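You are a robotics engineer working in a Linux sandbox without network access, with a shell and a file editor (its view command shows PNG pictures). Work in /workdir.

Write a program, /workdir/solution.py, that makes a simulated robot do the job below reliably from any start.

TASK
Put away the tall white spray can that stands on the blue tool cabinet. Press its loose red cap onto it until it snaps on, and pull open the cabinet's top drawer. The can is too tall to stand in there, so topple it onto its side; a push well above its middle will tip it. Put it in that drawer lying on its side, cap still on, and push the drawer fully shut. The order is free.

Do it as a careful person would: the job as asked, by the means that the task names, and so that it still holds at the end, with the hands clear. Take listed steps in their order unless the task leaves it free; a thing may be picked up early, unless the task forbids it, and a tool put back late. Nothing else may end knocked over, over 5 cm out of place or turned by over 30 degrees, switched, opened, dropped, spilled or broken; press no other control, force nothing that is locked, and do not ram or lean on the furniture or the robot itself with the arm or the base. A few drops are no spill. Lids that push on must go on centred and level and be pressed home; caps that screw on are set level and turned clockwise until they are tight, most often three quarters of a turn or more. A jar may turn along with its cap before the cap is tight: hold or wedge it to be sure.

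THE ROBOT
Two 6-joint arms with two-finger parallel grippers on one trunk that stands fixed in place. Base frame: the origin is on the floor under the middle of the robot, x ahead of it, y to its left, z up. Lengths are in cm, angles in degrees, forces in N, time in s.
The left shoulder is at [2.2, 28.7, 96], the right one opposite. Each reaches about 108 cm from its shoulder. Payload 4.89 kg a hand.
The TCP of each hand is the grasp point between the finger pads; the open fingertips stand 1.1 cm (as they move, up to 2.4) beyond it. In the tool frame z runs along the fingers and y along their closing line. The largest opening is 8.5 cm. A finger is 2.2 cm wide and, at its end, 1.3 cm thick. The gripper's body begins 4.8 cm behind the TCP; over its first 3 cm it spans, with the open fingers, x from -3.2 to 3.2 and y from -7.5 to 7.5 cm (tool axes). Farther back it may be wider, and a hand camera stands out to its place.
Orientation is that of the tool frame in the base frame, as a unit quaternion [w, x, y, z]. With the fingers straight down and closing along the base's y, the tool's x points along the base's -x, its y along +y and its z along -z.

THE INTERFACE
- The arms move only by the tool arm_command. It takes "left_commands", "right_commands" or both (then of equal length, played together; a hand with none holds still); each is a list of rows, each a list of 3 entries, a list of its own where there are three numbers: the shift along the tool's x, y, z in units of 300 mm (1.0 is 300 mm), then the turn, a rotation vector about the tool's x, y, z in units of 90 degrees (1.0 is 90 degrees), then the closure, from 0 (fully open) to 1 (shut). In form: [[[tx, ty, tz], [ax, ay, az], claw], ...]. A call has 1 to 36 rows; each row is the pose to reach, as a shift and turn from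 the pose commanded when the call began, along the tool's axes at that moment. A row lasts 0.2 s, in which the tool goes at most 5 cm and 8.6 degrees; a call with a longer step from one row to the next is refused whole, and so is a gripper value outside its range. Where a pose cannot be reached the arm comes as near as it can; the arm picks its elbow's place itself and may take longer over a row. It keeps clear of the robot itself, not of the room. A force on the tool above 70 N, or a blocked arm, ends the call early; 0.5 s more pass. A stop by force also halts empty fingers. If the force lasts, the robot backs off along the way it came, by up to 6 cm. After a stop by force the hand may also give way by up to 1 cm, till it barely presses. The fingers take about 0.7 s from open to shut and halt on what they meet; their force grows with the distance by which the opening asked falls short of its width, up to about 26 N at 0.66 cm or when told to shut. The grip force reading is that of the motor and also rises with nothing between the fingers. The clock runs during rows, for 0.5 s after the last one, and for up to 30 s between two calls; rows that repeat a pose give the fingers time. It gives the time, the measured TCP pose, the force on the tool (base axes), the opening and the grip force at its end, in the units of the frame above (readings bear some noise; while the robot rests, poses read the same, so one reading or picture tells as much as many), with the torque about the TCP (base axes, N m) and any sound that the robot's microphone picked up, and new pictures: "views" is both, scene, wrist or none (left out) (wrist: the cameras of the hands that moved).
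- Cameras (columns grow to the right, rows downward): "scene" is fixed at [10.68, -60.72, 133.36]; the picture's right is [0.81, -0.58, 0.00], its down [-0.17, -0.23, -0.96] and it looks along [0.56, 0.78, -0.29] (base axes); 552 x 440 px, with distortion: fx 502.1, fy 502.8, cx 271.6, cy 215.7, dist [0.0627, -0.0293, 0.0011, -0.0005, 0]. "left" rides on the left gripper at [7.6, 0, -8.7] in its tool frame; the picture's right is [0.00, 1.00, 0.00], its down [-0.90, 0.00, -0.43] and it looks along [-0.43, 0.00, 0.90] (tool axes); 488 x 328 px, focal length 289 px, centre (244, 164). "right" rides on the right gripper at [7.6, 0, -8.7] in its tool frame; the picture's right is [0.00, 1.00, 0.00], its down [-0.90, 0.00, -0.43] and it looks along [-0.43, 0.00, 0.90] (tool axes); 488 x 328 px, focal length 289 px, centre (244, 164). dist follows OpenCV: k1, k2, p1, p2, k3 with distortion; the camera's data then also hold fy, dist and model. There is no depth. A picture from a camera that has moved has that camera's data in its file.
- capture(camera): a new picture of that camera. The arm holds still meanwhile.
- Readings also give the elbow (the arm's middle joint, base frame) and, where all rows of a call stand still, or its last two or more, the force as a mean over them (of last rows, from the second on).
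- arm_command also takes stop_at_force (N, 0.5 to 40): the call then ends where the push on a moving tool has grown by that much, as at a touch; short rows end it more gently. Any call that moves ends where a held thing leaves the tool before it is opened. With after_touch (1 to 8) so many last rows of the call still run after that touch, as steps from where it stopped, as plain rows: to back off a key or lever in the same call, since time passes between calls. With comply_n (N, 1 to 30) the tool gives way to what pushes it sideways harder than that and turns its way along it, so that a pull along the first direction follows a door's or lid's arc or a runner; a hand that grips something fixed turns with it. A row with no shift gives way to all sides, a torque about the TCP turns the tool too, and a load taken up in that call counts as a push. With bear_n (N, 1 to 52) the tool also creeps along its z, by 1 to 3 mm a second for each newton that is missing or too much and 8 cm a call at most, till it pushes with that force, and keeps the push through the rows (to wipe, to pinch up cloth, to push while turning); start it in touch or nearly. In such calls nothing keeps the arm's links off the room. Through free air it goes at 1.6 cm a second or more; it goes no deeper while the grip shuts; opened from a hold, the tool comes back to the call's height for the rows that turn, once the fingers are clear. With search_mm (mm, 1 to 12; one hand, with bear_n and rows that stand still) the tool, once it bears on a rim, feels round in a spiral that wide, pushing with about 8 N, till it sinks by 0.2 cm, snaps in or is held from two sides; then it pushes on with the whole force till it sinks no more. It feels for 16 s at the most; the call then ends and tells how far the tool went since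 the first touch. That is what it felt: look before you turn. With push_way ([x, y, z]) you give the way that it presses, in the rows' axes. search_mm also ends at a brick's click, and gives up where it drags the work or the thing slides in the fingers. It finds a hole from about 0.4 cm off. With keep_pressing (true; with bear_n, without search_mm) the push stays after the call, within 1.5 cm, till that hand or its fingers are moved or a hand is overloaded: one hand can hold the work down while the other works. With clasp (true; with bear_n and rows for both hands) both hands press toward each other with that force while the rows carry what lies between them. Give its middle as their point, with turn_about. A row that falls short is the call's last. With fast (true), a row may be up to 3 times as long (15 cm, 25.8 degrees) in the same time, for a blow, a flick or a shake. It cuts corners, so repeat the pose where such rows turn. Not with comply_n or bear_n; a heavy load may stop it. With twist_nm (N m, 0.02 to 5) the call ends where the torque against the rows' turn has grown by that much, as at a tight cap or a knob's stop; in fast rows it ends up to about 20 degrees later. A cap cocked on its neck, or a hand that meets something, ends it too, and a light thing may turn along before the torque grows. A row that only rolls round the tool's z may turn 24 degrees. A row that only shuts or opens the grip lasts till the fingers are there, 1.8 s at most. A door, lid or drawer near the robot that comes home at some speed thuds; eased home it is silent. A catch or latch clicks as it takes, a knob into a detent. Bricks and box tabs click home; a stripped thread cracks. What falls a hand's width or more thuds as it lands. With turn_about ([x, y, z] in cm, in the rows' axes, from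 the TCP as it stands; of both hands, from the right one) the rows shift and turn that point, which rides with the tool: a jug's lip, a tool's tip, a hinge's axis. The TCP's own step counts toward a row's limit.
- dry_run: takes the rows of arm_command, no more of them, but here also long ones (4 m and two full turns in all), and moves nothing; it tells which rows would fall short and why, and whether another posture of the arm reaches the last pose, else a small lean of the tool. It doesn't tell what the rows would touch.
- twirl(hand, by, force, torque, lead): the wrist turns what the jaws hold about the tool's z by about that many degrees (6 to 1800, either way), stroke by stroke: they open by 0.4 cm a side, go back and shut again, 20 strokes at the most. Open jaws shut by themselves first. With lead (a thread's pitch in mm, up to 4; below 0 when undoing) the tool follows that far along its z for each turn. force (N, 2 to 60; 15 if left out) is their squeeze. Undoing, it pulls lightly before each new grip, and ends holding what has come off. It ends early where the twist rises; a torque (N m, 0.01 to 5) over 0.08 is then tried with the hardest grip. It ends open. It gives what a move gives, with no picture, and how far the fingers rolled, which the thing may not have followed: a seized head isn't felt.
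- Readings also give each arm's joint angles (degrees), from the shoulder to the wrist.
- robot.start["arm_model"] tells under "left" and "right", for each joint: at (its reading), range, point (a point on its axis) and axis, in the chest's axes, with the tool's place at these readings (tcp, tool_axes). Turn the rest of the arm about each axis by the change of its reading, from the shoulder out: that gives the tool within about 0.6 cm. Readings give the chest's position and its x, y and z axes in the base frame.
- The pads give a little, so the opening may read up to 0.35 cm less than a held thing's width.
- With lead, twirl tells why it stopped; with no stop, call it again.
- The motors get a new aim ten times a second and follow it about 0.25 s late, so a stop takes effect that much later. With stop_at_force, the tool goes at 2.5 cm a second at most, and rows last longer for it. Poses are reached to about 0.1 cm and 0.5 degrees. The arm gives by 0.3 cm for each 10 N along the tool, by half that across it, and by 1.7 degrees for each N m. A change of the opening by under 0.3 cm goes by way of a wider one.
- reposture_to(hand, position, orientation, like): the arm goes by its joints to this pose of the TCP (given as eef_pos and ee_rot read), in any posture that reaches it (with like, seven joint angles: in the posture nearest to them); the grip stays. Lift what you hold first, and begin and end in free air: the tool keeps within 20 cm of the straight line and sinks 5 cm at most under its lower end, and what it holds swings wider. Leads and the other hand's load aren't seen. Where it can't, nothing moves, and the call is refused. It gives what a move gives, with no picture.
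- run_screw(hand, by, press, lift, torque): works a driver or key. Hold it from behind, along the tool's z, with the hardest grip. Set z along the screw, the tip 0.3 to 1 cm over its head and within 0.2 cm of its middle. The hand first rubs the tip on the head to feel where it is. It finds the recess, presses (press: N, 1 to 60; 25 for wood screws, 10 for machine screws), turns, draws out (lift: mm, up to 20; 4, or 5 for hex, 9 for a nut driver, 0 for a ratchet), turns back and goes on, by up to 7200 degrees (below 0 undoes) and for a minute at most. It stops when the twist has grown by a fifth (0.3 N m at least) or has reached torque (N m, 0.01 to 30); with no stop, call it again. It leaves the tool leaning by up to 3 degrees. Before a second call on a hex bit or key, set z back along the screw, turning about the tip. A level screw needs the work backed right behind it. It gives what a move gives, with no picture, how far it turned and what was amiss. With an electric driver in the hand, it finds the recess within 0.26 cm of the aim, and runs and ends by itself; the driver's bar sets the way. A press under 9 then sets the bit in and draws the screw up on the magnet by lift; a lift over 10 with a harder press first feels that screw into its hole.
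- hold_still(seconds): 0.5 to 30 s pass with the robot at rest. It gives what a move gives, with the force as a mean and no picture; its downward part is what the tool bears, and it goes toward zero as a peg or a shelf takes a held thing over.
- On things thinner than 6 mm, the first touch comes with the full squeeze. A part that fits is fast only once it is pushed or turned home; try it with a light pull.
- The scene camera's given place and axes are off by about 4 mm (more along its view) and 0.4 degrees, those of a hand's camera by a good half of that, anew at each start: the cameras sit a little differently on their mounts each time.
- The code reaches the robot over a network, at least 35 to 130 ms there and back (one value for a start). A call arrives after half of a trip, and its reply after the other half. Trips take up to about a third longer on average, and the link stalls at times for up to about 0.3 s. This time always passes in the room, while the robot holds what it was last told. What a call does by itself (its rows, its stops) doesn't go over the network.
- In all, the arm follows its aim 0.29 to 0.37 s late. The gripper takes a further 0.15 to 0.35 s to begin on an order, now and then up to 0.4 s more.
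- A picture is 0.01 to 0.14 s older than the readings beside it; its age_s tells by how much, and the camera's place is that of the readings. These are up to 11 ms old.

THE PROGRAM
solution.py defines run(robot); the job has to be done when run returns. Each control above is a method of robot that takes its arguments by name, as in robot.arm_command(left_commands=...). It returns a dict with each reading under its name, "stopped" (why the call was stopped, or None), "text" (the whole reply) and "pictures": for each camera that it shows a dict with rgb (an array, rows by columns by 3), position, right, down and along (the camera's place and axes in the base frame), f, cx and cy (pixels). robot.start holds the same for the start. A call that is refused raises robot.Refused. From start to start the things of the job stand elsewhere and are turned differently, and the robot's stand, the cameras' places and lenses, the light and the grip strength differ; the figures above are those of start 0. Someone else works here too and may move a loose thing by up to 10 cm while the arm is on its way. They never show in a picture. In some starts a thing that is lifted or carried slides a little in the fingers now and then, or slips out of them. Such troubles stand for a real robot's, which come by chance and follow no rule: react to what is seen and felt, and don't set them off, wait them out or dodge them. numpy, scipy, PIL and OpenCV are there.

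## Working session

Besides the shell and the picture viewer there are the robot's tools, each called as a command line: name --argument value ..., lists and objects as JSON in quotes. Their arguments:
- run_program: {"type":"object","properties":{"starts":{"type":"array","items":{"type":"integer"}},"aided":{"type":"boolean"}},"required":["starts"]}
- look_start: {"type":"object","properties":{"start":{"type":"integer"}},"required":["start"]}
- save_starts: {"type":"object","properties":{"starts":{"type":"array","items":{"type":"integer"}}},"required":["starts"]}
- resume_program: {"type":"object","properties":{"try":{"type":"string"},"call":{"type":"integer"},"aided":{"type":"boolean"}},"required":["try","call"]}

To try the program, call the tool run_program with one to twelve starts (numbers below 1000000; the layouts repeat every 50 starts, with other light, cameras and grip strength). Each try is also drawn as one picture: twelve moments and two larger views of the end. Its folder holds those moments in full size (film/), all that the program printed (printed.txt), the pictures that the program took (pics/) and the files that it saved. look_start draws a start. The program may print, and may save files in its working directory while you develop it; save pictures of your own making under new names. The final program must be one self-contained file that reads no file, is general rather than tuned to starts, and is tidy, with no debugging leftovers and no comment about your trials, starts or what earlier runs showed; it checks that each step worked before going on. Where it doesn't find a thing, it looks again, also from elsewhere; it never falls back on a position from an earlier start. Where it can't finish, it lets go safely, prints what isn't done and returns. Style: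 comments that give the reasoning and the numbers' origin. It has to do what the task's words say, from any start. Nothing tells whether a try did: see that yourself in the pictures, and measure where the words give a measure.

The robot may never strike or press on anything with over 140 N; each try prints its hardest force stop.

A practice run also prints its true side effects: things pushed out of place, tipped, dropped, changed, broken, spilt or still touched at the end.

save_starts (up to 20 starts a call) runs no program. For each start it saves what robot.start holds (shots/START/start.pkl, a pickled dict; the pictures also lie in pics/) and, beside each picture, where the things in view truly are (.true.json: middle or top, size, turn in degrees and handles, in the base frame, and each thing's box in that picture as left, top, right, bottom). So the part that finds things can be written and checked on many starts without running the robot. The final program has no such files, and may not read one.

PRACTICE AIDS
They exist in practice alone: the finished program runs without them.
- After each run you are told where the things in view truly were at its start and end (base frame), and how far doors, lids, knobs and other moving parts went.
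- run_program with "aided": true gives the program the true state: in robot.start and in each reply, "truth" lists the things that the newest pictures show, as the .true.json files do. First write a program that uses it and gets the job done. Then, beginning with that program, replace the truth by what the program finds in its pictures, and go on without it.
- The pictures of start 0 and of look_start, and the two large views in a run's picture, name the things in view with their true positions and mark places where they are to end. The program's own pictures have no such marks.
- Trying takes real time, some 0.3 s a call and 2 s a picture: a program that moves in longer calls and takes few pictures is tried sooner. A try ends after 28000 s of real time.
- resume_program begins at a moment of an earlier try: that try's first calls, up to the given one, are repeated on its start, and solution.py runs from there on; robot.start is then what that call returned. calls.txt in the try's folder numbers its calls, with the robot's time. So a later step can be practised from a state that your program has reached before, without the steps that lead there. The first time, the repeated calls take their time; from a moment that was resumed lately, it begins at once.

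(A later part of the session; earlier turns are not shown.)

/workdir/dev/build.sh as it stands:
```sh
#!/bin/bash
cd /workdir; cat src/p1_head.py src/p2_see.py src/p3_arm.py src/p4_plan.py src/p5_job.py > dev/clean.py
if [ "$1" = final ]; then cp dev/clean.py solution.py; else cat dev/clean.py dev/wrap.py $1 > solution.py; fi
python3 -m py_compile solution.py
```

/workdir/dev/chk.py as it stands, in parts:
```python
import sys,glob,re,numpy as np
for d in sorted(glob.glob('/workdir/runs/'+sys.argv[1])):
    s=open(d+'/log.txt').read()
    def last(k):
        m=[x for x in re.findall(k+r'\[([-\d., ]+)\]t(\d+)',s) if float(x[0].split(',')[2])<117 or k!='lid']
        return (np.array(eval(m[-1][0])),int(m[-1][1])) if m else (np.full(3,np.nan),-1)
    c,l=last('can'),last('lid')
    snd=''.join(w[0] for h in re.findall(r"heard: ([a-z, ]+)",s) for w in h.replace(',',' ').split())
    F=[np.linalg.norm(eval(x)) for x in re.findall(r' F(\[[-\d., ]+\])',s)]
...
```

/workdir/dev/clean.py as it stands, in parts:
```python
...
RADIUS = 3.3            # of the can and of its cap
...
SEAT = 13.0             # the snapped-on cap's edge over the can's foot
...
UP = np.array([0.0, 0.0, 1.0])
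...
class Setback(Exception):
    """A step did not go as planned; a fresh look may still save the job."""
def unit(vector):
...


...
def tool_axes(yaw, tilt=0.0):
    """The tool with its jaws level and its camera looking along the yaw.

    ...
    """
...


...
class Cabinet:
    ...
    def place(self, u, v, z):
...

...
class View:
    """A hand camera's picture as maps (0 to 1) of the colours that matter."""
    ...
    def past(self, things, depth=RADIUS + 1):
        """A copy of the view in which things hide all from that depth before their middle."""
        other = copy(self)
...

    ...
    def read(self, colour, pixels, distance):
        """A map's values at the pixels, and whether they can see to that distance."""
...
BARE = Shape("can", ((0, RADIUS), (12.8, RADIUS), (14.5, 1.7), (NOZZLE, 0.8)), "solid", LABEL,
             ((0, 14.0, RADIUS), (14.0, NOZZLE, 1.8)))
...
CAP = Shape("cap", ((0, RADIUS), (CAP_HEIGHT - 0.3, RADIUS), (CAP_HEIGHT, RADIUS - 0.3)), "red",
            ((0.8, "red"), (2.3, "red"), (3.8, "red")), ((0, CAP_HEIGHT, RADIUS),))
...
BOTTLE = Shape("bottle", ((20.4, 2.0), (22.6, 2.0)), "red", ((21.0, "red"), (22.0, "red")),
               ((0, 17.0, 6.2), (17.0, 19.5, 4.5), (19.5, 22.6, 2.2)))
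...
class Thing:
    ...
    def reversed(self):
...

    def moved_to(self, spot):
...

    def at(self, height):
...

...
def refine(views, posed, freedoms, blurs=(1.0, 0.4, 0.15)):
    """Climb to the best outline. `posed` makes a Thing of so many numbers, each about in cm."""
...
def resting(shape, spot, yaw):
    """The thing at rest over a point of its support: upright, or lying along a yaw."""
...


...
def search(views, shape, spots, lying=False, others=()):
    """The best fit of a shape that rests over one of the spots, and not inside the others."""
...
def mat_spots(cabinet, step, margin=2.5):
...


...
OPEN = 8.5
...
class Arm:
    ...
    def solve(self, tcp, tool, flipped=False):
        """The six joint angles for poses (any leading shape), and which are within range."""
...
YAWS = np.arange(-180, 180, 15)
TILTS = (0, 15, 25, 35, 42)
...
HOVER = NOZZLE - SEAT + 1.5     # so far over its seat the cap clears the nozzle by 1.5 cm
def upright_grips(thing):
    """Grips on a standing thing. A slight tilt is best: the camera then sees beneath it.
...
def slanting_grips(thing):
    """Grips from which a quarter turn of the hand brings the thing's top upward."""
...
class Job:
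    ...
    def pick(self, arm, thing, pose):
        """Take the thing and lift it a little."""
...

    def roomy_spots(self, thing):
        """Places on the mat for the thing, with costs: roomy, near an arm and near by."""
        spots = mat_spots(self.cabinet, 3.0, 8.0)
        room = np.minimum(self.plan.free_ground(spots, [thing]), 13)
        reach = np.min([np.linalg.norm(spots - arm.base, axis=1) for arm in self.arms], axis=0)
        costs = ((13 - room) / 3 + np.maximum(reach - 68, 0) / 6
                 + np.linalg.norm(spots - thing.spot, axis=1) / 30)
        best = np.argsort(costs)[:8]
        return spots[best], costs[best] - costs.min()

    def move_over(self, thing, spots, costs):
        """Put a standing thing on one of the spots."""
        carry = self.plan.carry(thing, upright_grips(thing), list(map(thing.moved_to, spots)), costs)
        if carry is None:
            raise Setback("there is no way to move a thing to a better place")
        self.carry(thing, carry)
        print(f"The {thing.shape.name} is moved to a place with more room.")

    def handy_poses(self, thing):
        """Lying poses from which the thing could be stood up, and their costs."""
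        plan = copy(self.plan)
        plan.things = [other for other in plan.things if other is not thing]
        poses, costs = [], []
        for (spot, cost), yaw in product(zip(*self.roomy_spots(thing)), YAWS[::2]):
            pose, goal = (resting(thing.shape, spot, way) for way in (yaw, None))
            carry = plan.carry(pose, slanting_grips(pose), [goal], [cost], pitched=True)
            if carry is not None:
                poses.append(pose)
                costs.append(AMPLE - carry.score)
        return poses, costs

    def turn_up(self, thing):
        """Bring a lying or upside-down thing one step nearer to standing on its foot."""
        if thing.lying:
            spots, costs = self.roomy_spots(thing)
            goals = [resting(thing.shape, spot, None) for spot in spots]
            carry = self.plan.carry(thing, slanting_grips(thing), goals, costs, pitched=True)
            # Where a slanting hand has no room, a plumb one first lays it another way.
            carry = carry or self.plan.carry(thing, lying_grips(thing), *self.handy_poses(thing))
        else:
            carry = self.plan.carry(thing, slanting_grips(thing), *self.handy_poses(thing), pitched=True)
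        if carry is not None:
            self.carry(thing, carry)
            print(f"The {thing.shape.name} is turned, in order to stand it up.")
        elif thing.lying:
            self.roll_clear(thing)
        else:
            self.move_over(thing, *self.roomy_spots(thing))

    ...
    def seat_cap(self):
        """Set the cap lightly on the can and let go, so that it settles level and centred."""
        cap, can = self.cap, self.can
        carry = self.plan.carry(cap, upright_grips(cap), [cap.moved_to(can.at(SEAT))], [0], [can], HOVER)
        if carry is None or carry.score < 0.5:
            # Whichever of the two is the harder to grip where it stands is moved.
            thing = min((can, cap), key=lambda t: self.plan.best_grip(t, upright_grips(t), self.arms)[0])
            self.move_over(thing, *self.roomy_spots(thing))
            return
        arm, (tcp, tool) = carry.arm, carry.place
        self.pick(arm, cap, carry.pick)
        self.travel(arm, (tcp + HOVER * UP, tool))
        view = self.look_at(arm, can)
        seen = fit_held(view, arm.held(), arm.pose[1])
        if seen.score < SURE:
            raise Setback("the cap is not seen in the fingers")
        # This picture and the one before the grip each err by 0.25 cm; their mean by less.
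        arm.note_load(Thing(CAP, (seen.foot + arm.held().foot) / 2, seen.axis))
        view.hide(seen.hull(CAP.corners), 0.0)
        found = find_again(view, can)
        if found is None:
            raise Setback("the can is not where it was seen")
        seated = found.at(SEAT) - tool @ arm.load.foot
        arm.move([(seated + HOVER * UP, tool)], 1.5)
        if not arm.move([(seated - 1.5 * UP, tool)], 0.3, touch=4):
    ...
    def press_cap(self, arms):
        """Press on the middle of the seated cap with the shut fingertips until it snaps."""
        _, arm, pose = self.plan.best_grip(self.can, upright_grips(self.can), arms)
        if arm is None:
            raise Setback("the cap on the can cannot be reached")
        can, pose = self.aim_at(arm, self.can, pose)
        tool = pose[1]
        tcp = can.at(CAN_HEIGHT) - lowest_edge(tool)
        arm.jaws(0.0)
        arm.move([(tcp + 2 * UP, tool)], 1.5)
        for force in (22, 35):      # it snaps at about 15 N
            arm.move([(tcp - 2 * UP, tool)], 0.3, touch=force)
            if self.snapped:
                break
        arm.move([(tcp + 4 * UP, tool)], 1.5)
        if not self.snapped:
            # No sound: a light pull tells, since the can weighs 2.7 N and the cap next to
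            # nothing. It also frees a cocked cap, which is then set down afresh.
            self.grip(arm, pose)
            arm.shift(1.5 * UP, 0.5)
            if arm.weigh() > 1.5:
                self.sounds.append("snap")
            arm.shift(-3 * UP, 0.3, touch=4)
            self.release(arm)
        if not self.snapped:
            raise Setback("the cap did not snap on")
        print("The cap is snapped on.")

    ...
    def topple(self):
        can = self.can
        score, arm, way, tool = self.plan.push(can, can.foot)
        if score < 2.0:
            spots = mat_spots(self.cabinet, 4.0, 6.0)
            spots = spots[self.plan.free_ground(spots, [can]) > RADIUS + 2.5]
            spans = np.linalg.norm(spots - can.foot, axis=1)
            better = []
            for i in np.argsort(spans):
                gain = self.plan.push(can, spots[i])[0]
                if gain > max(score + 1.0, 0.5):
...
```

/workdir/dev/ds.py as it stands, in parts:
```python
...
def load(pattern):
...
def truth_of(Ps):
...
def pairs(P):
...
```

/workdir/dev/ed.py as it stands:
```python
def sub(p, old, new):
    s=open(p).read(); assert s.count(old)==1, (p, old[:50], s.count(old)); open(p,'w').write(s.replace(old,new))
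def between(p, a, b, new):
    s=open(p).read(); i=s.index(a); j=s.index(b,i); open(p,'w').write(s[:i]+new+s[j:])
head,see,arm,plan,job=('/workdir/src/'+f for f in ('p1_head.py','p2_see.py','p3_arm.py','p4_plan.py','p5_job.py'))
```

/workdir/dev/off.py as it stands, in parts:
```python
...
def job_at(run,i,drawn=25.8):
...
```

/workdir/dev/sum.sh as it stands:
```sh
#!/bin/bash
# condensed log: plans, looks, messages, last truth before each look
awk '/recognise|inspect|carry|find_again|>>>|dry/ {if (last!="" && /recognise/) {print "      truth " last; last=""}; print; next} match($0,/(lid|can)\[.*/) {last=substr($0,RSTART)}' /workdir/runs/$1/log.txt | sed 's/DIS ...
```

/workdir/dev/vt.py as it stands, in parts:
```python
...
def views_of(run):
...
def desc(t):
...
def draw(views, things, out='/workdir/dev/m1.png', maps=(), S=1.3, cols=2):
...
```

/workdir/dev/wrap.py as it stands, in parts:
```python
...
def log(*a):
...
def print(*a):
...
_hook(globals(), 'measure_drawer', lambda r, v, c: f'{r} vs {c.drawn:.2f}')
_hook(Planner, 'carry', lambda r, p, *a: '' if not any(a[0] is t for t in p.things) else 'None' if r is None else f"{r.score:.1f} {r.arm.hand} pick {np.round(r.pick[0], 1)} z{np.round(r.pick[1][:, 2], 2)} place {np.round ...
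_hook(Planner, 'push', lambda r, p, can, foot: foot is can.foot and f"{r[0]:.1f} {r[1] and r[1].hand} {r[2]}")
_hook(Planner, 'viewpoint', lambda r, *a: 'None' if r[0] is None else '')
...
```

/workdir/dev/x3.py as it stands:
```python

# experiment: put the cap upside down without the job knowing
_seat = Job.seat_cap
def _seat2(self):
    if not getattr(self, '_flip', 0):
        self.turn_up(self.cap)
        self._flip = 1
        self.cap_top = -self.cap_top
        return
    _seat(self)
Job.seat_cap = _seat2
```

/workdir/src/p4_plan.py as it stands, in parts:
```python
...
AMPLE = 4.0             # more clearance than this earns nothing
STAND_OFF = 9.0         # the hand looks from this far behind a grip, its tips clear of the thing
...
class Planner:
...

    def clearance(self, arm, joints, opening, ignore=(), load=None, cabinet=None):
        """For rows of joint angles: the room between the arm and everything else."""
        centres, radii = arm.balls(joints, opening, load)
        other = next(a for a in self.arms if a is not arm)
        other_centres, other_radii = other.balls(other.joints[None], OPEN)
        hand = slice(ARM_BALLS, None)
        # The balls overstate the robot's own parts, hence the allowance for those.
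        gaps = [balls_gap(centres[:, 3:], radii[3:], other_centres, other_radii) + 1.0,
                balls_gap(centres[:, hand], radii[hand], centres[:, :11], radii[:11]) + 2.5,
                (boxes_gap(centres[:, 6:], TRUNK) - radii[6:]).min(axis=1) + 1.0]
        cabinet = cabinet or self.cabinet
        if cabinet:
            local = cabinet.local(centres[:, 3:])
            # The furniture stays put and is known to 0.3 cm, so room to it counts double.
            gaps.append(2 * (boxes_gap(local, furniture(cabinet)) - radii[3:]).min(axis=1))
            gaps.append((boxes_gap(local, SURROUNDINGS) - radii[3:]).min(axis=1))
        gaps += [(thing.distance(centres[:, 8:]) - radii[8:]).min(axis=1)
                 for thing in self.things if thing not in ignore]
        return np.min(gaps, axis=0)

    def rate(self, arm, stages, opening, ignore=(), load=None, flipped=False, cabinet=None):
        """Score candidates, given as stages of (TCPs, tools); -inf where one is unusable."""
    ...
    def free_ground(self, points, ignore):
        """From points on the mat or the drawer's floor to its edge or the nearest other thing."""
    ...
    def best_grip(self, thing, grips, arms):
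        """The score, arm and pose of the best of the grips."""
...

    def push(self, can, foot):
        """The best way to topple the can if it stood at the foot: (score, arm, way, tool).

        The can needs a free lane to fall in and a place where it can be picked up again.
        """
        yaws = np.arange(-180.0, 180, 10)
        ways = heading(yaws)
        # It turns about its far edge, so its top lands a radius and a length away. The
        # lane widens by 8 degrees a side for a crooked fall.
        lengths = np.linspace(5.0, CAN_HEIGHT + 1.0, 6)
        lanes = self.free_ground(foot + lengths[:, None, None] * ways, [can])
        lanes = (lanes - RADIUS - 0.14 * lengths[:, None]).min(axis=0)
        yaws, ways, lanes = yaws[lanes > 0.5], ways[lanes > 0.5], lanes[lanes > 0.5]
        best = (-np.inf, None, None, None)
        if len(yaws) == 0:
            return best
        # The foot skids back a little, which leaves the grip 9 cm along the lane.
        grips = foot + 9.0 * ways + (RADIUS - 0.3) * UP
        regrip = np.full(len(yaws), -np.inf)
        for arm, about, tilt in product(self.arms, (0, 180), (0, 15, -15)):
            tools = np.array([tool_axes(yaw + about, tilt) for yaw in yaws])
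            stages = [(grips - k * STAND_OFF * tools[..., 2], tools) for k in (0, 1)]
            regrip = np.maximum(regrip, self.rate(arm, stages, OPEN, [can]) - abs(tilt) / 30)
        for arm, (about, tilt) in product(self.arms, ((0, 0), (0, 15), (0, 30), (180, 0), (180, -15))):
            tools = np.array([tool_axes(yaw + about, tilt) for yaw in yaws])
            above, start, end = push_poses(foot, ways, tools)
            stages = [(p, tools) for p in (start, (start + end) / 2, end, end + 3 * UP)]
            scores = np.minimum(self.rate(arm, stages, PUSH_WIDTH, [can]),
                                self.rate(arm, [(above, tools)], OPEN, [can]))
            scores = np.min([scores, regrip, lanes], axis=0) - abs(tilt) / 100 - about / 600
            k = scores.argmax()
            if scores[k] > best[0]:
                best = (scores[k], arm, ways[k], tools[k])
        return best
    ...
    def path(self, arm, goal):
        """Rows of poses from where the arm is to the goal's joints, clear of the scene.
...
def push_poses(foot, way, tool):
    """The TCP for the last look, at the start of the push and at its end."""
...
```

run_program --starts '[53,4,21,35,1,12,55,57]' --aided true

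```text
start 53: the program ran to its end; ended at 508 s after 236 calls; force stops 0; side effects: none; picture: runs/035_start53/film.png
truly, at the start (base frame, cm): penetrating oil can middle [60.7, -23.8, 104.1], turned -30.0 degrees; top tool cabinet drawer middle [66.5, -3.0, 87.2], slid to 0.0 (shut 0.0, open 37.5); lid middle [76.3, 18.0, 117.5], turned -78.0 degrees; lid middle [65.9, -11.0, 98.3], turned 90.0 degrees; motor oil bottle middle [76.3, 18.0, 107.1], turned -78.0 degrees
truly, at the end (base frame, cm): top tool cabinet drawer middle [66.5, -3.0, 87.2], slid to -0.0 (shut 0.0, open 37.5); lid middle [76.3, 18.0, 117.5], turned -78.0 degrees
truly, parts that move: top tool cabinet drawer slides from 0 (shut) to 375 (open) mm: 0 at the start, 0 to 259 on the way, -0 at the end; second tool cabinet drawer slides from 0 (shut) to 375 (open) mm: 0 at the start, 0 to 0 on the way, 0 at the end; third tool cabinet drawer slides from 0 (shut) to 375 (open) mm: 0 at the start, 0 to 0 on the way, 0 at the end; fourth tool cabinet drawer slides from 0 (shut) to 375 (open) mm: 0 at the start, 0 to 0 on the way, 0 at the end
Setback: the cap stands upside down
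Setback: the load has slipped out of the fingers

start 4: the program ran to its end; ended at 476 s after 224 calls; force stops 0; side effects: none; picture: runs/035_start4/film.png
truly, at the start (base frame, cm): penetrating oil can middle [63.7, -15.5, 104.1], turned -130.0 degrees; top tool cabinet drawer middle [71.5, 2.0, 87.2], slid to 0.0 (shut 0.0, open 37.5)
truly, at the end (base frame, cm): penetrating oil can middle [73.4, 0.7, 88.5], turned 1.0 degrees; top tool cabinet drawer middle [71.5, 2.0, 87.2], slid to -0.0 (shut 0.0, open 37.5)
truly, parts that move: top tool cabinet drawer slides from 0 (shut) to 375 (open) mm: 0 at the start, 0 to 257.3 on the way, -0 at the end; second tool cabinet drawer slides from 0 (shut) to 375 (open) mm: 0 at the start, 0 to 0 on the way, 0 at the end; third tool cabinet drawer slides from 0 (shut) to 375 (open) mm: 0 at the start, 0 to 0 on the way, 0 at the end; fourth tool cabinet drawer slides from 0 (shut) to 375 (open) mm: 0 at the start, 0 to 0 on the way, 0 at the end
Setback: the cap stands upside down

start 21: the program ran to its end; ended at 837 s after 382 calls; force stops 0; side effects: none; picture: runs/035_start21/film.png
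truly, at the start (base frame, cm): penetrating oil can middle [90.1, 3.1, 104.1], turned -83.0 degrees; top tool cabinet drawer middle [86.5, 2.0, 87.2], slid to 0.0 (shut 0.0, open 37.5)
truly, at the end (base frame, cm): top tool cabinet drawer middle [86.5, 2.0, 87.2], slid to -0.0 (shut 0.0, open 37.5)
truly, parts that move: top tool cabinet drawer slides from 0 (shut) to 375 (open) mm: 0 at the start, 0 to 259.2 on the way, -0 at the end; second tool cabinet drawer slides from 0 (shut) to 375 (open) mm: 0 at the start, 0 to 0 on the way, 0 at the end; third tool cabinet drawer slides from 0 (shut) to 375 (open) mm: 0 at the start, 0 to 0 on the way, 0 at the end; fourth tool cabinet drawer slides from 0 (shut) to 375 (open) mm: 0 at the start, 0 to 0 on the way, 0 at the end
Setback: the load has slipped out of the fingers
Setback: the cap stands upside down
Setback: the cap stands upside down
Setback: the load has slipped out of the fingers

start 35: the program ran to its end; ended at 1870 s after 1061 calls; force stops 0; side effects: none; picture: runs/035_start35/film.png
truly, at the start (base frame, cm): penetrating oil can middle [64.5, 20.3, 104.1], turned -132.0 degrees; top tool cabinet drawer middle [71.5, 7.0, 87.2], slid to 0.0 (shut 0.0, open 37.5); lid middle [65.0, -7.8, 98.3], turned 90.0 degrees; lid middle [75.4, 21.2, 117.5], turned -78.0 degrees
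truly, at the end (base frame, cm): penetrating oil can middle [67.3, 8.8, 104.1], turned -132.0 degrees; top tool cabinet drawer middle [45.8, 7.0, 87.2], slid to 25.69 (shut 0.0, open 37.5); lid middle [75.4, 21.2, 117.5], turned -78.0 degrees; lid middle [67.3, 8.8, 111.3], turned -180.0 degrees
truly, parts that move: top tool cabinet drawer slides from 0 (shut) to 375 (open) mm: 0 at the start, 0 to 256.9 on the way, 256.9 at the end; second tool cabinet drawer slides from 0 (shut) to 375 (open) mm: 0 at the start, 0 to 0 on the way, 0 at the end; third tool cabinet drawer slides from 0 (shut) to 375 (open) mm: 0 at the start, 0 to 0 on the way, 0 at the end; fourth tool cabinet drawer slides from 0 (shut) to 375 (open) mm: 0 at the start, 0 to 0 on the way, 0 at the end
Setback: the cap stands upside down
Setback: the load has slipped out of the fingers
Not done: laying the can in the drawer, shutting the drawer.

start 1: the program ran to its end; ended at 477 s after 213 calls; force stops 0; side effects: none; picture: runs/035_start1/film.png
truly, at the start (base frame, cm): penetrating oil can middle [73.6, 8.5, 104.1], turned -102.0 degrees; top tool cabinet drawer middle [66.5, 7.0, 87.2], slid to 0.0 (shut 0.0, open 37.5); lid middle [74.3, -1.0, 98.3], turned 90.0 degrees
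truly, at the end (base frame, cm): penetrating oil can middle [67.6, 7.7, 88.5], turned -3.0 degrees; top tool cabinet drawer middle [66.5, 7.0, 87.2], slid to -0.0 (shut 0.0, open 37.5)
truly, parts that move: top tool cabinet drawer slides from 0 (shut) to 375 (open) mm: 0 at the start, 0 to 258.5 on the way, -0 at the end; second tool cabinet drawer slides from 0 (shut) to 375 (open) mm: 0 at the start, 0 to 0 on the way, 0 at the end; third tool cabinet drawer slides from 0 (shut) to 375 (open) mm: 0 at the start, 0 to 0 on the way, 0 at the end; fourth tool cabinet drawer slides from 0 (shut) to 375 (open) mm: 0 at the start, 0 to 0 on the way, 0 at the end
Setback: the cap stands upside down

start 12: the program ran to its end; ended at 1438 s after 834 calls; force stops 0; side effects: none; picture: runs/035_start12/film.png
truly, at the start (base frame, cm): penetrating oil can middle [78.3, -21.6, 104.1], turned -143.0 degrees; top tool cabinet drawer middle [83.8, -10.3, 87.2], slid to 0.0 (shut 0.0, open 37.5); lid middle [68.3, -16.6, 98.3], turned 45.0 degrees; steel parts dish middle [67.2, -32.4, 98.1], turned -135.0 degrees
truly, at the end (base frame, cm): penetrating oil can middle [78.3, -21.6, 104.1], turned -143.0 degrees; top tool cabinet drawer middle [65.5, 8.0, 87.2], slid to 25.86 (shut 0.0, open 37.5)
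truly, parts that move: top tool cabinet drawer slides from 0 (shut) to 375 (open) mm: 0 at the start, 0 to 258.6 on the way, 258.6 at the end; second tool cabinet drawer slides from 0 (shut) to 375 (open) mm: 0 at the start, 0 to 0 on the way, 0 at the end; third tool cabinet drawer slides from 0 (shut) to 375 (open) mm: 0 at the start, 0 to 0 on the way, 0 at the end; fourth tool cabinet drawer slides from 0 (shut) to 375 (open) mm: 0 at the start, 0 to 0 on the way, 0 at the end
Not done: snapping the cap on, laying the can in the drawer, shutting the drawer.

start 55: the program ran to its end; ended at 633 s after 284 calls; force stops 0; side effects: none; picture: runs/035_start55/film.png
truly, at the start (base frame, cm): penetrating oil can middle [85.3, 4.2, 104.1], turned 110.0 degrees; top tool cabinet drawer middle [71.5, -3.0, 87.2], slid to 0.0 (shut 0.0, open 37.5); lid middle [71.7, -11.0, 98.3], turned 90.0 degrees
truly, at the end (base frame, cm): top tool cabinet drawer middle [71.5, -3.0, 87.2], slid to -0.0 (shut 0.0, open 37.5)
truly, parts that move: top tool cabinet drawer slides from 0 (shut) to 375 (open) mm: 0 at the start, 0 to 260.8 on the way, -0 at the end; second tool cabinet drawer slides from 0 (shut) to 375 (open) mm: 0 at the start, 0 to 0 on the way, 0 at the end; third tool cabinet drawer slides from 0 (shut) to 375 (open) mm: 0 at the start, 0 to 0 on the way, 0 at the end; fourth tool cabinet drawer slides from 0 (shut) to 375 (open) mm: 0 at the start, 0 to 0 on the way, 0 at the end
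Setback: the grip is 6.0 cm wide, not 6.6
Setback: the grip is 5.9 cm wide, not 6.6
Setback: the grip is 5.9 cm wide, not 6.6
Setback: the cap stands upside down

start 57: the program ran to its end; ended at 467 s after 214 calls; force stops 0; side effects: none; picture: runs/035_start57/film.png
truly, at the start (base frame, cm): penetrating oil can middle [61.6, 9.6, 104.1], turned -135.0 degrees; top tool cabinet drawer middle [66.5, 2.0, 87.2], slid to 0.0 (shut 0.0, open 37.5)
truly, at the end (base frame, cm): penetrating oil can middle [68.0, 3.0, 88.5], turned 176.0 degrees; top tool cabinet drawer middle [66.5, 2.0, 87.2], slid to -0.0 (shut 0.0, open 37.5)
truly, parts that move: top tool cabinet drawer slides from 0 (shut) to 375 (open) mm: 0 at the start, 0 to 257.5 on the way, -0 at the end; second tool cabinet drawer slides from 0 (shut) to 375 (open) mm: 0 at the start, 0 to 0 on the way, 0 at the end; third tool cabinet drawer slides from 0 (shut) to 375 (open) mm: 0 at the start, 0 to 0 on the way, 0 at the end; fourth tool cabinet drawer slides from 0 (shut) to 375 (open) mm: 0 at the start, 0 to 0 on the way, 0 at the end
Setback: the cap stands upside down
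```

```bash
cd /workdir; python3 dev/chk.py '035*'; grep -n "snapped on" runs/035_start35/log.txt; awk '/snapped on/{f=1} f' runs/035_start35/log.txt | grep "recognise\|push\|carry\|>>>" | sed 's/, /,/g' | cut -c1-170 | head -14; echo; dev/sum.sh 035_start12 3 26 | sed 's/recognise True BARE[^ ]* //' | cut -c1-120; echo; dev/sum.sh 035_start55 4 24 | sed 's/recognise True BARE[^ ]* //' | cut -c1-120
```

```text
1 Ouu!uuCTLS sc gap 7.2 t90 z88.5 F9  
12 OurruuuuuuuuuruuruuuruuurururuuruuuruuurX  gap 11.9 t0 z104.1 F7  
21 O!!uuuuuu!u!uCmTLS sc gap 7.2 t90 z88.5 F0  
35 Ouu!uummmmmmmmmmmmmmmmmmmmmmmmmmmmmmmm!CX ts gap 7.3 t0 z104.1 F6  
4 Ouu!uuCTLS stc gap 7.2 t90 z88.5 F22  
53 Ouuu!uuCT!S sttc gap 7.2 t90 z88.5 F0  miss1
55 Ou!!!u!uuCmTLS sc gap 7.2 t90 z88.5 F5  
57 Ouu!uuCTLS stc gap 7.2 t90 z88.5 F0  
1129:>>> The cap is snapped on.
>>> The cap is snapped on.
>>> Not done: laying the can in the drawer,shutting the drawer.

>>> The drawer is open by 26 cm.
CAP[67.9,-16.9,98.3]s0.81 
inspect_cap CAP[68.1,-16.7,98.3]s0.90 
carry -1.4 left pick [ 68.  -16.2  98.7] z[ 0.18 -0.68 -0.71] place [ 69.3 -18.8  99.7] z[ 0.35 -0.61 -0.71] 
again CAP[68.4,-16.4,98.3]s0.94 
>>> The cap is turned,in order to stand it up.
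truth lid[72.6,-17.3,99.3]t90
CAP[72.7,-17.3,99.3]ax[-0.59,0.81,0.0]s0.77 
inspect_cap CAP[72.8,-17.2,99.3]ax[0.51,-0.86,-0.0]s0.88 
carry None 
carry None 
again CAP[73.1,-17.4,99.3]ax[0.51,-0.86,-0.0]s0.93 
>>> The cap is rolled clear.
truth lid[71.7,-17.9,99.3]t90
CAP[71.3,-18.1,99.3]ax[-0.6,0.8,0.0]s0.77 
inspect_cap CAP[71.5,-18.0,99.3]ax[0.57,-0.82,-0.0]s0.85 
carry None 
carry None 
again CAP[71.8,-18.2,99.3]ax[0.57,-0.82,-0.0]s0.89 
>>> The cap is rolled clear.
truth lid[69.2,-19.4,99.3]t90
CAP[68.8,-19.7,99.3]ax[-0.59,0.8,0.0]s0.76 
inspect_cap CAP[69.0,-19.5,99.3]ax[0.53,-0.85,-0.0]s0.84 
carry None 

truth lid[71.7,-11.0,98.3]t0
CAP[71.7,-11.0,98.3]s0.84 
inspect_cap CAP[71.8,-10.8,98.3]s0.89 
carry 1.4 right pick [ 71.7 -10.3  98.7] z[ 0.18 -0.68 -0.71] place [70.3 -7.6 99.7] z[ 0.35  0.61 -0.71] (10.1s)
again CAP[71.2,-10.8,98.3]s0.96 
>>> The cap is turned,in order to stand it up.
truth lid[68.6,-6.2,99.3]t90
CAP[68.7,-6.0,99.3]ax[0.45,0.89,0.0]s0.83 
inspect_cap CAP[68.8,-5.6,99.3]ax[0.94,-0.35,-0.0]s0.90 
carry None 
carry 0.1 right pick [68.8 -5.6 98.7] z[ 0.  0. -1.] place [ 67.5 -13.2  98.7] z[ 0.  0. -1.] (22.6s)
again CAP[68.5,-6.1,99.3]ax[0.94,-0.35,-0.0]s0.73 
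>>> Setback: the grip is 6.0 cm wide,not 6.6
truth lid[68.1,-5.9,99.2]t90
CAP[68.2,-5.7,99.3]ax[0.48,0.88,0.0]s0.84 
inspect_cap CAP[68.1,-5.3,99.3]ax[0.94,-0.34,-0.0]s0.90 
carry 1.4 right pick [68.4 -5.4 99.8] z[-0.4   0.14 -0.91] place [ 66.9 -13.2  98.6] z[ 0.9  -0.08 -0.42] 
again CAP[67.8,-5.7,99.3]ax[0.94,-0.34,-0.0]s0.64 
>>> Setback: the grip is 5.9 cm wide,not 6.6
CAP[68.2,-5.7,99.3]ax[0.48,0.88,0.0]s0.84 
inspect_cap CAP[68.1,-5.3,99.3]ax[0.92,-0.4,-0.0]s0.91 
```

```bash
cd /workdir; dev/sum.sh 035_start35 33 66 | sed 's/recognise True //' | grep -v "again\|inspect\|>>>" | cut -c1-130; grep recognise runs/035_start35/log.txt | head -1; grep find_cab runs/035_start35/log.txt; python3 - <<'E'
import pickle
P=pickle.load(open('/workdir/runs/035_start55/views.pkl','rb'))
for i in range(7,12):
    print(i,P[i][1].round(1),[t for t in P[i][0]['truth'] if t['name']=='lid' and t['size'][0]==6.6])
E
```

```text
truth lid[67.2,-6.3,98.3]t0
BARE[64.4,20.2,104.1]s0.74 CAP[66.9,-6.4,98.3]s0.88 
carry None 
carry 2.0 left pick [66.8 -6.4 99. ] z[ 0.22 -0.13 -0.97] place [67.1 -6.2 99. ] z[ 0.22 -0.13 -0.97] 
truth lid[67.2,-6.2,98.3]t0
BARE[64.4,20.2,104.1]s0.74 CAP[66.9,-6.4,98.3]s0.89 
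carry None 
carry 2.0 left pick [66.8 -6.4 99. ] z[ 0.22 -0.13 -0.97] place [67.1 -6.2 99. ] z[ 0.22 -0.13 -0.97] 
truth lid[67.3,-6.3,98.3]t0
BARE[64.5,20.2,104.1]s0.76 CAP[67.1,-6.5,98.3]s0.89 
carry None 
carry 2.0 left pick [67.1 -6.4 99. ] z[ 0.22 -0.13 -0.97] place [67.1 -6.2 99. ] z[ 0.22 -0.13 -0.97] 
truth lid[67.3,-6.4,98.3]t0
BARE[64.4,20.2,104.1]s0.74 CAP[67.1,-6.6,98.3]s0.89 
carry None 
carry 2.0 left pick [67.  -6.5 99. ] z[ 0.22 -0.13 -0.97] place [67.1 -6.2 99. ] z[ 0.22 -0.13 -0.97] 
truth lid[67.4,-6.4,98.3]t0
BARE[64.4,20.2,104.1]s0.77 CAP[67.1,-6.5,98.3]s0.88 
carry None 
carry 2.0 left pick [67.  -6.5 99. ] z[ 0.22 -0.13 -0.97] place [67.1 -6.2 99. ] z[ 0.22 -0.13 -0.97] 
    recognise True BARE[64.4, 20.2, 104.1]s0.81 CAP[64.8, -8.0, 98.3]s0.92 DISH[75.1, -19.7, 98.1]s0.73 BOTTLE[74.8, 21.0, 107.3]s0.83 (7.3s)
    find_cabinet Cabinet(origin=array([59.12905693,  7.01146251,  0.        ]), yaw=0.020681973059711957, drawn=0.0) 
7 [ 37.9 -29.8 136.9] []
8 [ 37.9  29.9 137.1] []
9 [ 56.1  -5.8 132.5] [{'name': 'lid', 'centre': [68.6, -6.2, 99.3], 'size': [6.6, 6.6, 4.6], 'yaw': 151.0, 'tilt': 90, 'foot_top_z': [95.0, 103.6]}]
10 [ 68.7  -5.3 107.8] [{'name': 'lid', 'centre': [68.6, -6.2, 99.3], 'size': [6.6, 6.6, 4.6], 'yaw': 151.0, 'tilt': 90, 'foot_top_z': [95.0, 103.6]}]
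11 [ 38.  -30.  137.1] []
```

```bash
cd /workdir; cat > dev/t3.py <<'E'
import sys,time; sys.path.insert(0,'/workdir/dev')
from off import *
job=job_at('035_start35',3); print([desc(t) for t in job.plan.things])
can,cap=job.can,job.cap; P=job.plan
for arm in job.arms:
  for tilt in TILTS:
    tools=np.array([tool_axes(y,tilt) for y in YAWS]); ends=np.tile(can.at(SEAT+3),(24,1))
    away=[(ends-k*STAND_OFF*tools[...,2],tools) for k in (0,.5,1)]
    a=P.rate(arm,away,OPEN,[cap,can])
    b=np.array([P.rate(arm,[(ends[:1]+k*UP,t[None]) for k in (2.5,HOVER)],6.6,[cap,can],Thing(CAP,-3*UP@t,UP@t))[0] for t in tools])
    j,ok=arm.solve(ends,tools)
    print(arm.hand,tilt,ok.sum(),a.max().round(2),b.max().round(2), P.clearance(arm,j[ok],OPEN,[cap,can]).max().round(2) if ok.any() else None)
print(P.best_grip(can,upright_grips(can),job.arms)[0],P.best_grip(cap,upright_grips(cap),job.arms)[0])
b=[t for t in P.things if t.shape is BOTTLE][0]; print(np.linalg.norm((b.foot-can.foot)))
draw(views_of('035_start35')[3:5],P.things,S=1.1)
E
python3 dev/t3.py
```

```text
['BARE[64.5, 20.2, 104.1]s0.74', 'CAP[64.8, -8.0, 98.3]s0.88', 'DISH[75.0, -19.8, 98.1]s0.75', 'BOTTLE[74.9, 21.1, 107.3]s0.75']
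right 0 0 -inf -inf None
right 15 7 1.27 -inf 3.64
right 25 9 3.38 -inf 3.63
right 35 11 3.52 -inf 3.62
right 42 11 3.2 -inf 3.61
left 0 22 2.41 -inf 2.43
left 15 22 3.62 -inf 3.64
left 25 22 3.61 -inf 3.63
left 35 22 3.59 -inf 3.62
left 42 22 3.59 -inf 3.61
3.40759449782361 3.30586645349116
10.444789746075685
```

View /workdir/dev/m1.png

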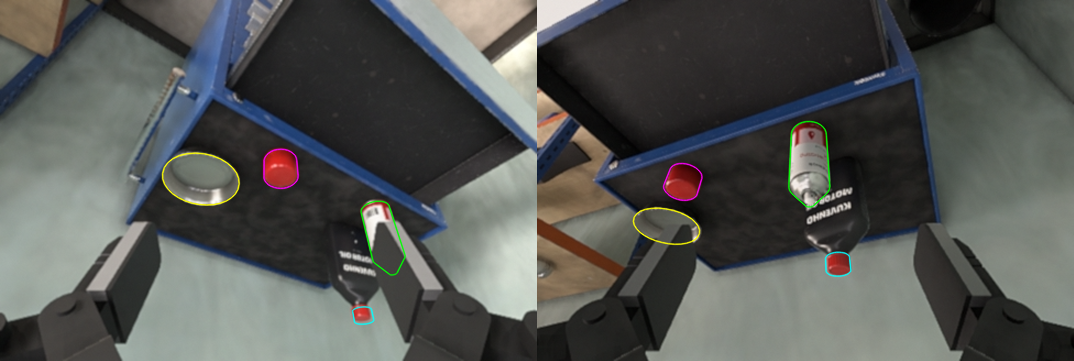

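```bash
cd /workdir; dev/sum.sh 035_start12 27 80 | grep -v "again\|recognise\|>>> The cap is turned" | cut -c1-125; grep recognise runs/035_start12/log.txt | head -1; grep find_cab runs/035_start12/log.txt
```

```text
carry -8.4 right pick [ 69.  -19.5  98.7] z[ 0.09 -0.15 -0.98] place [ 69.5 -19.1  98.7] z[ 0.15  0.09 -0.98] 
truth lid[68.8,-18.6,99.3]t90
inspect_cap CAP[68.8,-18.6,99.3]ax[0.91,0.42,0.0]s0.86 
carry None 
carry -9.0 right pick [ 68.8 -18.6  98.7] z[ 0.16  0.07 -0.98] place [ 69.5 -19.1  98.7] z[ 0.07 -0.16 -0.98] 
truth lid[69.8,-18.7,99.3]t90
inspect_cap CAP[69.6,-18.9,99.3]ax[0.48,-0.88,-0.0]s0.82 
carry None 
carry -8.3 right pick [ 69.6 -18.9  98.7] z[ 0.16 -0.3  -0.94] place [ 69.5 -19.1  98.7] z[ 0.25  0.24 -0.94] 
truth lid[69.9,-20.0,99.3]t90
inspect_cap CAP[69.9,-19.9,99.3]ax[0.81,0.58,0.0]s0.82 
carry None 
carry -8.0 right pick [ 69.9 -19.9  98.7] z[ 0.14  0.1  -0.98] place [ 69.5 -19.1  98.7] z[ 0.14  0.1  -0.98] 
truth lid[68.9,-19.0,99.3]t90
inspect_cap CAP[68.9,-18.9,99.3]ax[0.84,0.54,0.0]s0.85 
carry None 
carry -8.0 right pick [ 68.9 -18.9  98.7] z[ 0.15  0.09 -0.98] place [ 69.5 -19.1  98.7] z[ 0.15  0.09 -0.98] 
truth lid[69.2,-19.4,99.3]t90
inspect_cap CAP[69.1,-19.1,99.3]ax[0.88,0.48,0.0]s0.85 
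carry None 
carry -8.5 right pick [ 69.1 -19.1  98.7] z[ 0.15  0.08 -0.98] place [ 69.5 -19.1  98.7] z[ 0.15  0.08 -0.98] 
truth lid[69.9,-18.8,99.3]t90
inspect_cap CAP[70.0,-18.8,99.3]ax[0.93,0.37,0.0]s0.84 
carry None 
carry -8.0 right pick [ 70.  -18.8  98.7] z[ 0.16  0.06 -0.98] place [ 69.5 -19.1  98.7] z[ 0.14  0.1  -0.98] 
truth lid[69.2,-19.4,99.3]t90
inspect_cap CAP[69.2,-19.3,99.3]ax[0.86,0.52,0.0]s0.85 
carry None 
carry -8.2 right pick [ 69.2 -19.3  98.7] z[ 0.15  0.09 -0.98] place [ 69.5 -19.1  98.7] z[ 0.15  0.09 -0.98] 
truth lid[69.4,-19.2,99.2]t90
    recognise True BARE[78.5, -21.6, 104.1]s0.74 CAP[68.3, -16.8, 98.3]s0.83 DISH[67.2, -32.4, 98.1]s0.58 BOTTLE[95.7, -3.4, 107.3]s0.88 (8.2s)
    find_cabinet Cabinet(origin=array([75.16934759, -1.97776603,  0.        ]), yaw=-44.59932527962701, drawn=0.0) 
```

```bash
cd /workdir; python3 - <<'E'
import sys; sys.path.insert(0,'/workdir/dev')
from ed import *
between(job,'    def roomy_spots','    def move_over','''    def roomy_spots(self, thing):
        """Eight scattered places on the mat, with costs: roomy, near an arm and near by."""
        spots = mat_spots(self.cabinet, 2.0, 7.0)
        room = np.minimum(self.plan.free_ground(spots, [thing]), 13)
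        reach = np.min([np.linalg.norm(spots - arm.base, axis=1) for arm in self.arms], axis=0)
        costs = ((13 - room) / 4 + np.maximum(reach - 68, 0) / 8
                 + np.linalg.norm(spots - thing.spot, axis=1) / 30)
        best = []
        for i in np.argsort(costs):
            if len(best) < 8 and all(np.linalg.norm(spots[i] - spots[k]) > 6 for k in best):
                best.append(i)
        return spots[best], costs[best] - costs.min()

''')
between(job,'    def handy_poses','    def turn_up','''    def make_room(self, rate, score):
        """Move the can to a near spot that beats the score, if there is one, and tell.

        `rate` scores the next step from a Planner and a can.
        """
        can, better = self.can, []
        spots = mat_spots(self.cabinet, 4.0, 6.0)
        spots = spots[self.plan.free_ground(spots, [can]) > RADIUS + 2.5]
        spans = np.linalg.norm(spots - can.foot, axis=1)
        for i in np.argsort(spans):
            moved = can.moved_to(spots[i])
            gain = rate(self.plan.swapped(can, moved), moved)
            if gain > max(score + 1.0, 0.5):
                better.append((spans[i] / 40 + AMPLE - gain, i))
            if sum(cost < 2.0 for cost, _ in better) >= 3:
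                break
        if better:
            costs, picked = zip(*sorted(better)[:4])
            self.move_over(can, spots[list(picked)], costs)
        return bool(better)

    def handy_poses(self, thing):
        """Lying poses from which the thing could be stood up, and their costs."""
        poses, costs = [], []
        for (spot, cost), yaw in product(zip(*self.roomy_spots(thing)), YAWS[::2]):
            pose, goal = (resting(thing.shape, spot, way) for way in (yaw, None))
            plan = self.plan.swapped(thing, pose)
            carry = plan.carry(pose, slanting_grips(pose), [goal], [cost], pitched=True)
            if carry is not None:
                poses.append(pose)
                costs.append(AMPLE - carry.score)
        return poses, costs

''')
sub(plan,'''    def clearance(self, arm''','''    def swapped(self, thing, other):
        """A planner for the scene as it would be with the other in the thing's stead."""
        plan = copy(self)
        plan.things = [other if t is thing else t for t in self.things]
        return plan

    def clearance(self, arm''')
between(job,'''        cap, can = self.cap, self.can
        carry = self.plan.carry(cap, upright''','        arm, (tcp, tool) = carry.arm','''        cap, can = self.cap, self.can

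        def seating(plan, can):
            return plan.carry(cap, upright_grips(cap), [cap.moved_to(can.at(SEAT))], [0], [can], HOVER)

        def rate(plan, can):
            return getattr(seating(plan, can), "score", -np.inf)

        score = rate(self.plan, can)
        if score < 0.5 and self.make_room(rate, score):
            return
        carry = seating(self.plan, can)
        if carry is None:
            raise Setback("there is no way to bring the cap to the can")
''')
between(job,'''        score, arm, way, tool = self.plan.push(can, can.foot)''','        if arm is None:\n            raise Setback("there is no room to topple','''        score, arm, way, tool = self.plan.push(can)
        if score < 2.0 and self.make_room(lambda plan, moved: plan.push(moved)[0], score):
            return
''')
sub(plan,'''    def push(self, can, foot):
        """The best way to topple the can if it stood at the foot: (score, arm, way, tool).''','''    def push(self, can):
        """The best way to topple the can: (score, arm, way, tool).''')
sub(plan,"self.free_ground(foot + lengths","self.free_ground(can.foot + lengths")
sub(plan,"grips = foot + 9.0","grips = can.foot + 9.0")
sub(plan,"push_poses(foot, ways, tools)","push_poses(can.foot, ways, tools)")
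sub('/workdir/dev/wrap.py',"lambda r, p, can, foot: foot is can.foot and","lambda r, p, can: can.score > 0 and")
sub('/workdir/dev/wrap.py',"'' if not any(a[0] is t for t in p.things) else","'' if any(t.score == 0 for t in p.things) else")
E
dev/build.sh dev/x3.py
cat > dev/t1.py <<'E'
import sys,time; sys.path.insert(0,'/workdir/dev')
from off import *
def show(job):
    job.carry=lambda t,c: print('  carry',t.shape.name,round(c.score,1),c.arm.hand,c.pick[0].round(1),c.pick[1][:,2].round(2),c.place[0].round(1),c.place[1][:,2].round(2),'axis after',(c.place[1]@c.pick[1].T@t.axis).round(2))
    job.roll_clear=lambda t: print('  roll')
job=job_at('035_start35',3); show(job); t0=time.time(); job.seat_cap(); print(time.time()-t0)
job=job_at('035_start12',3); show(job); print(job.roomy_spots(job.cap))
for cap in (job.cap.reversed(),resting(CAP,np.array([69.2,-19.3,96]),31),resting(CAP,np.array([69.2,-19.3,96]),211),resting(CAP,np.array([69.2,-19.3,96]),-60)):
    job.plan=job.plan.swapped(job.cap,cap); job.cap=cap
    t0=time.time(); job.turn_up(job.cap); print(f'   {time.time()-t0:.1f}s')
E
python3 dev/t1.py | grep -v "in order"
```

```text
  carry can 1.0 left [ 64.5  20.2 108. ] [ 0.26  0.   -0.97] [ 65.1  11.8 108. ] [ 0.26  0.   -0.97] axis after [-0.  0.  1.]
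The can is moved to a place with more room.
1.0293607711791992
(array([[ 68.77884417, -18.4277346 ,  96.        ],
       [ 83.07886834, -40.95570186,  96.        ],
       [ 74.39600151, -12.73146008,  96.        ],
       [ 85.86766772, -35.27920663,  96.        ],
       [ 71.64676072, -24.06467124,  96.        ],
       [ 63.16168682, -24.12400912,  96.        ],
       [ 80.03293815,  -9.86354353,  96.        ],
       [ 81.59546183, -31.06633863,  96.        ]]), array([0.        , 1.04206722, 1.05555148, 1.1106476 , 1.35932928,
       1.45325542, 1.49358608, 1.63716829]))
  carry cap -6.6 right [ 67.5 -16.7  98.7] [ 0.61 -0.35 -0.71] [ 68.8 -18.   99.7] [ 0.   -0.71 -0.71] axis after [-0. -1. -0.]
   3.8s
  carry cap -3.3 right [ 69.2 -19.3  98.7] [ 0.15  0.09 -0.98] [80.  -9.9 98.7] [-0.09  0.15 -0.98] axis after [-0.52  0.86 -0.  ]
   3.2s
  carry cap 0.6 right [ 69.  -19.4  99.8] [ 0.36  0.22 -0.91] [ 68.4 -18.   98.6] [ 0.65 -0.63 -0.42] axis after [0. 0. 1.]
   0.1s
  carry cap -3.5 right [ 69.2 -19.3  98.7] [ 0.09 -0.15 -0.98] [80.  -9.9 98.7] [-0.09  0.15 -0.98] axis after [-0.5   0.87 -0.  ]
   3.5s
```

```bash
cd /workdir; cat > dev/capev.py <<'E'
import sys,time,re; sys.path.insert(0,'/workdir/dev')
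from ds import *
from multiprocessing import Pool
def cases(pattern):
    C=[]
    for n,P in load(pattern):
        seen=set(); things=None
        L=open(f'/workdir/runs/{n}/log.txt').read().split('\n'); vi=None; homes=None
        for k,l in enumerate(L):
            m=re.search(r'capture \w+ v(\d+)',l)
            if m: vi=int(m[1])
            if 'recognise' in l:
                things=[(nm,np.array(eval(c))) for nm,c in re.findall(r'(BARE|CAP|BOTTLE)(\[[^\]]*\])',l)]
                h=[i for i in pairs(P) if i<vi]; homes=h[-1] if h else None
            if 'inspect_cap' in l:
                T=truth_of([P[vi]]).get('cap')
                if not T: continue
                key=(tuple(np.round(np.array(T['centre'])/2)),round(T['tilt']/90),round(T['yaw']/20) if 45<T['tilt']<135 else 0)
                if key in seen: continue
                seen.add(key); C.append((n,vi,[P[homes],P[homes+1],P[vi]],things,T))
    return C
YW=[None]+list(range(0,180,15))
def one(c):
    n,vi,Ps,things,T=c; D=dict(things)
    hid=[Thing(s,np.r_[D[k][:2],96],UP) for k,s in (('BARE',BARE),('BOTTLE',BOTTLE)) if k in D]
    V=[View(*p).past(hid) for p in Ps]; spot=np.r_[D['CAP'][:2],96]
    S=np.array([[refine([v],lambda w:resting(CAP,spot+[*w,0],y),2).score for y in YW] for v in V])
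    slant=np.degrees(np.arccos(unit(V[2].eye-spot)[2]))
    return n,vi,T,S,slant
if __name__=='__main__':
    R=Pool(2).map(one,cases(sys.argv[1])); pickle.dump(R,open('/tmp/capev.pkl','wb')); print(len(R))
E
time python3 dev/capev.py '03[45]*'
cat > dev/capev2.py <<'E'
import pickle,numpy as np
R=pickle.load(open('/tmp/capev.pkl','rb')); YW=np.arange(0,180,15)
for name,w in dict(plumb=(0,0,1),homes=(1,1,0),all=(1,1,1),w2=(1,1,2)).items():
  for bias in (0,0.01,0.02,0.03):
    bad=[];errs=[];margins=[]
    for n,vi,T,S,sl in R:
        s=np.array(w)@S/sum(w); s[1:]-=bias; k=s.argmax(); lying=45<T['tilt']<135
        e=abs((YW-T['yaw'])%180-90)
        good=np.r_[False,e<20] if lying else np.r_[True,e<0]
        wrong=np.r_[True,e>40] if lying else ~good
        margins.append(s[good].max()-s[wrong].max())
        if not good[k]: bad.append((n[4:],vi,'L' if lying else 'S',int(e[k-1]) if k else 'S',int(sl)))
        elif lying: errs.append(e[k-1])
    print(name,bias,len(bad),np.sort(margins)[:5].round(3),f'{np.mean(errs):.1f}',bad[:4])
print(sum(45<r[2]['tilt']<135 for r in R),np.percentile([r[4] for r in R],[10,50,90,100]).round())
E
python3 dev/capev2.py
```

```text
73
plumb 0 1 [-0.041  0.001  0.005  0.006  0.011] 1.8 [('start55', 9, 'L', 76, 25)]
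plumb 0.01 1 [-0.041  0.001  0.002  0.005  0.011] 1.8 [('start55', 9, 'L', 76, 25)]
plumb 0.02 2 [-0.041 -0.008  0.001  0.005  0.011] 1.8 [('start12', 17, 'L', 'S', 26), ('start55', 9, 'L', 76, 25)]
plumb 0.03 2 [-0.041 -0.018  0.001  0.005  0.009] 1.8 [('start12', 17, 'L', 'S', 26), ('start55', 9, 'L', 76, 25)]
homes 0 12 [-0.232 -0.062 -0.024 -0.023 -0.022] 5.8 [('start2', 17, 'S', 88, 26), ('start12', 5, 'S', 45, 26), ('start12', 9, 'L', 'S', 26), ('start12', 33, 'L', 85, 26)]
homes 0.01 12 [-0.222 -0.072 -0.025 -0.024 -0.02 ] 5.8 [('start2', 17, 'S', 88, 26), ('start12', 5, 'S', 45, 26), ('start12', 9, 'L', 'S', 26), ('start12', 33, 'L', 85, 26)]
homes 0.02 13 [-0.212 -0.082 -0.035 -0.024 -0.02 ] 5.7 [('start2', 17, 'S', 88, 26), ('start12', 9, 'L', 'S', 26), ('start12', 17, 'L', 'S', 26), ('start12', 33, 'L', 85, 26)]
homes 0.03 12 [-0.202 -0.092 -0.045 -0.03  -0.027] 5.3 [('start2', 17, 'S', 88, 26), ('start12', 9, 'L', 'S', 26), ('start12', 17, 'L', 'S', 26), ('start12', 21, 'L', 'S', 26)]
all 0 4 [-0.115 -0.016 -0.004 -0.003  0.005] 2.6 [('start2', 17, 'S', 73, 26), ('start12', 21, 'L', 77, 26), ('start12', 113, 'L', 77, 26), ('start21', 21, 'L', 75, 25)]
all 0.01 4 [-0.105 -0.016 -0.004 -0.003  0.003] 2.6 [('start2', 17, 'S', 73, 26), ('start12', 21, 'L', 77, 26), ('start12', 113, 'L', 77, 26), ('start21', 21, 'L', 75, 25)]
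all 0.02 5 [-0.095 -0.018 -0.007 -0.006 -0.004] 2.6 [('start2', 17, 'S', 73, 26), ('start12', 17, 'L', 'S', 26), ('start12', 21, 'L', 'S', 26), ('start12', 113, 'L', 77, 26)]
all 0.03 8 [-0.085 -0.028 -0.017 -0.016 -0.006] 2.3 [('start2', 17, 'S', 73, 26), ('start12', 9, 'L', 'S', 26), ('start12', 17, 'L', 'S', 26), ('start12', 21, 'L', 'S', 26)]
w2 0 2 [-0.066 -0.011  0.     0.005  0.012] 2.0 [('start2', 13, 'L', 79, 25), ('start2', 17, 'S', 73, 26)]
w2 0.01 2 [-0.056 -0.011  0.     0.002  0.005] 2.0 [('start2', 13, 'L', 79, 25), ('start2', 17, 'S', 73, 26)]
w2 0.02 3 [-0.046 -0.011 -0.008  0.     0.005] 2.1 [('start2', 13, 'L', 79, 25), ('start2', 17, 'S', 73, 26), ('start12', 17, 'L', 'S', 26)]
w2 0.03 5 [-0.036 -0.018 -0.011 -0.007 -0.002] 1.8 [('start2', 13, 'L', 79, 25), ('start2', 17, 'S', 73, 26), ('start12', 17, 'L', 'S', 26), ('start12', 21, 'L', 'S', 26)]
41 [17. 26. 27. 36.]
real	0m41.455s
user	1m17.152s
sys	0m1.512s
```

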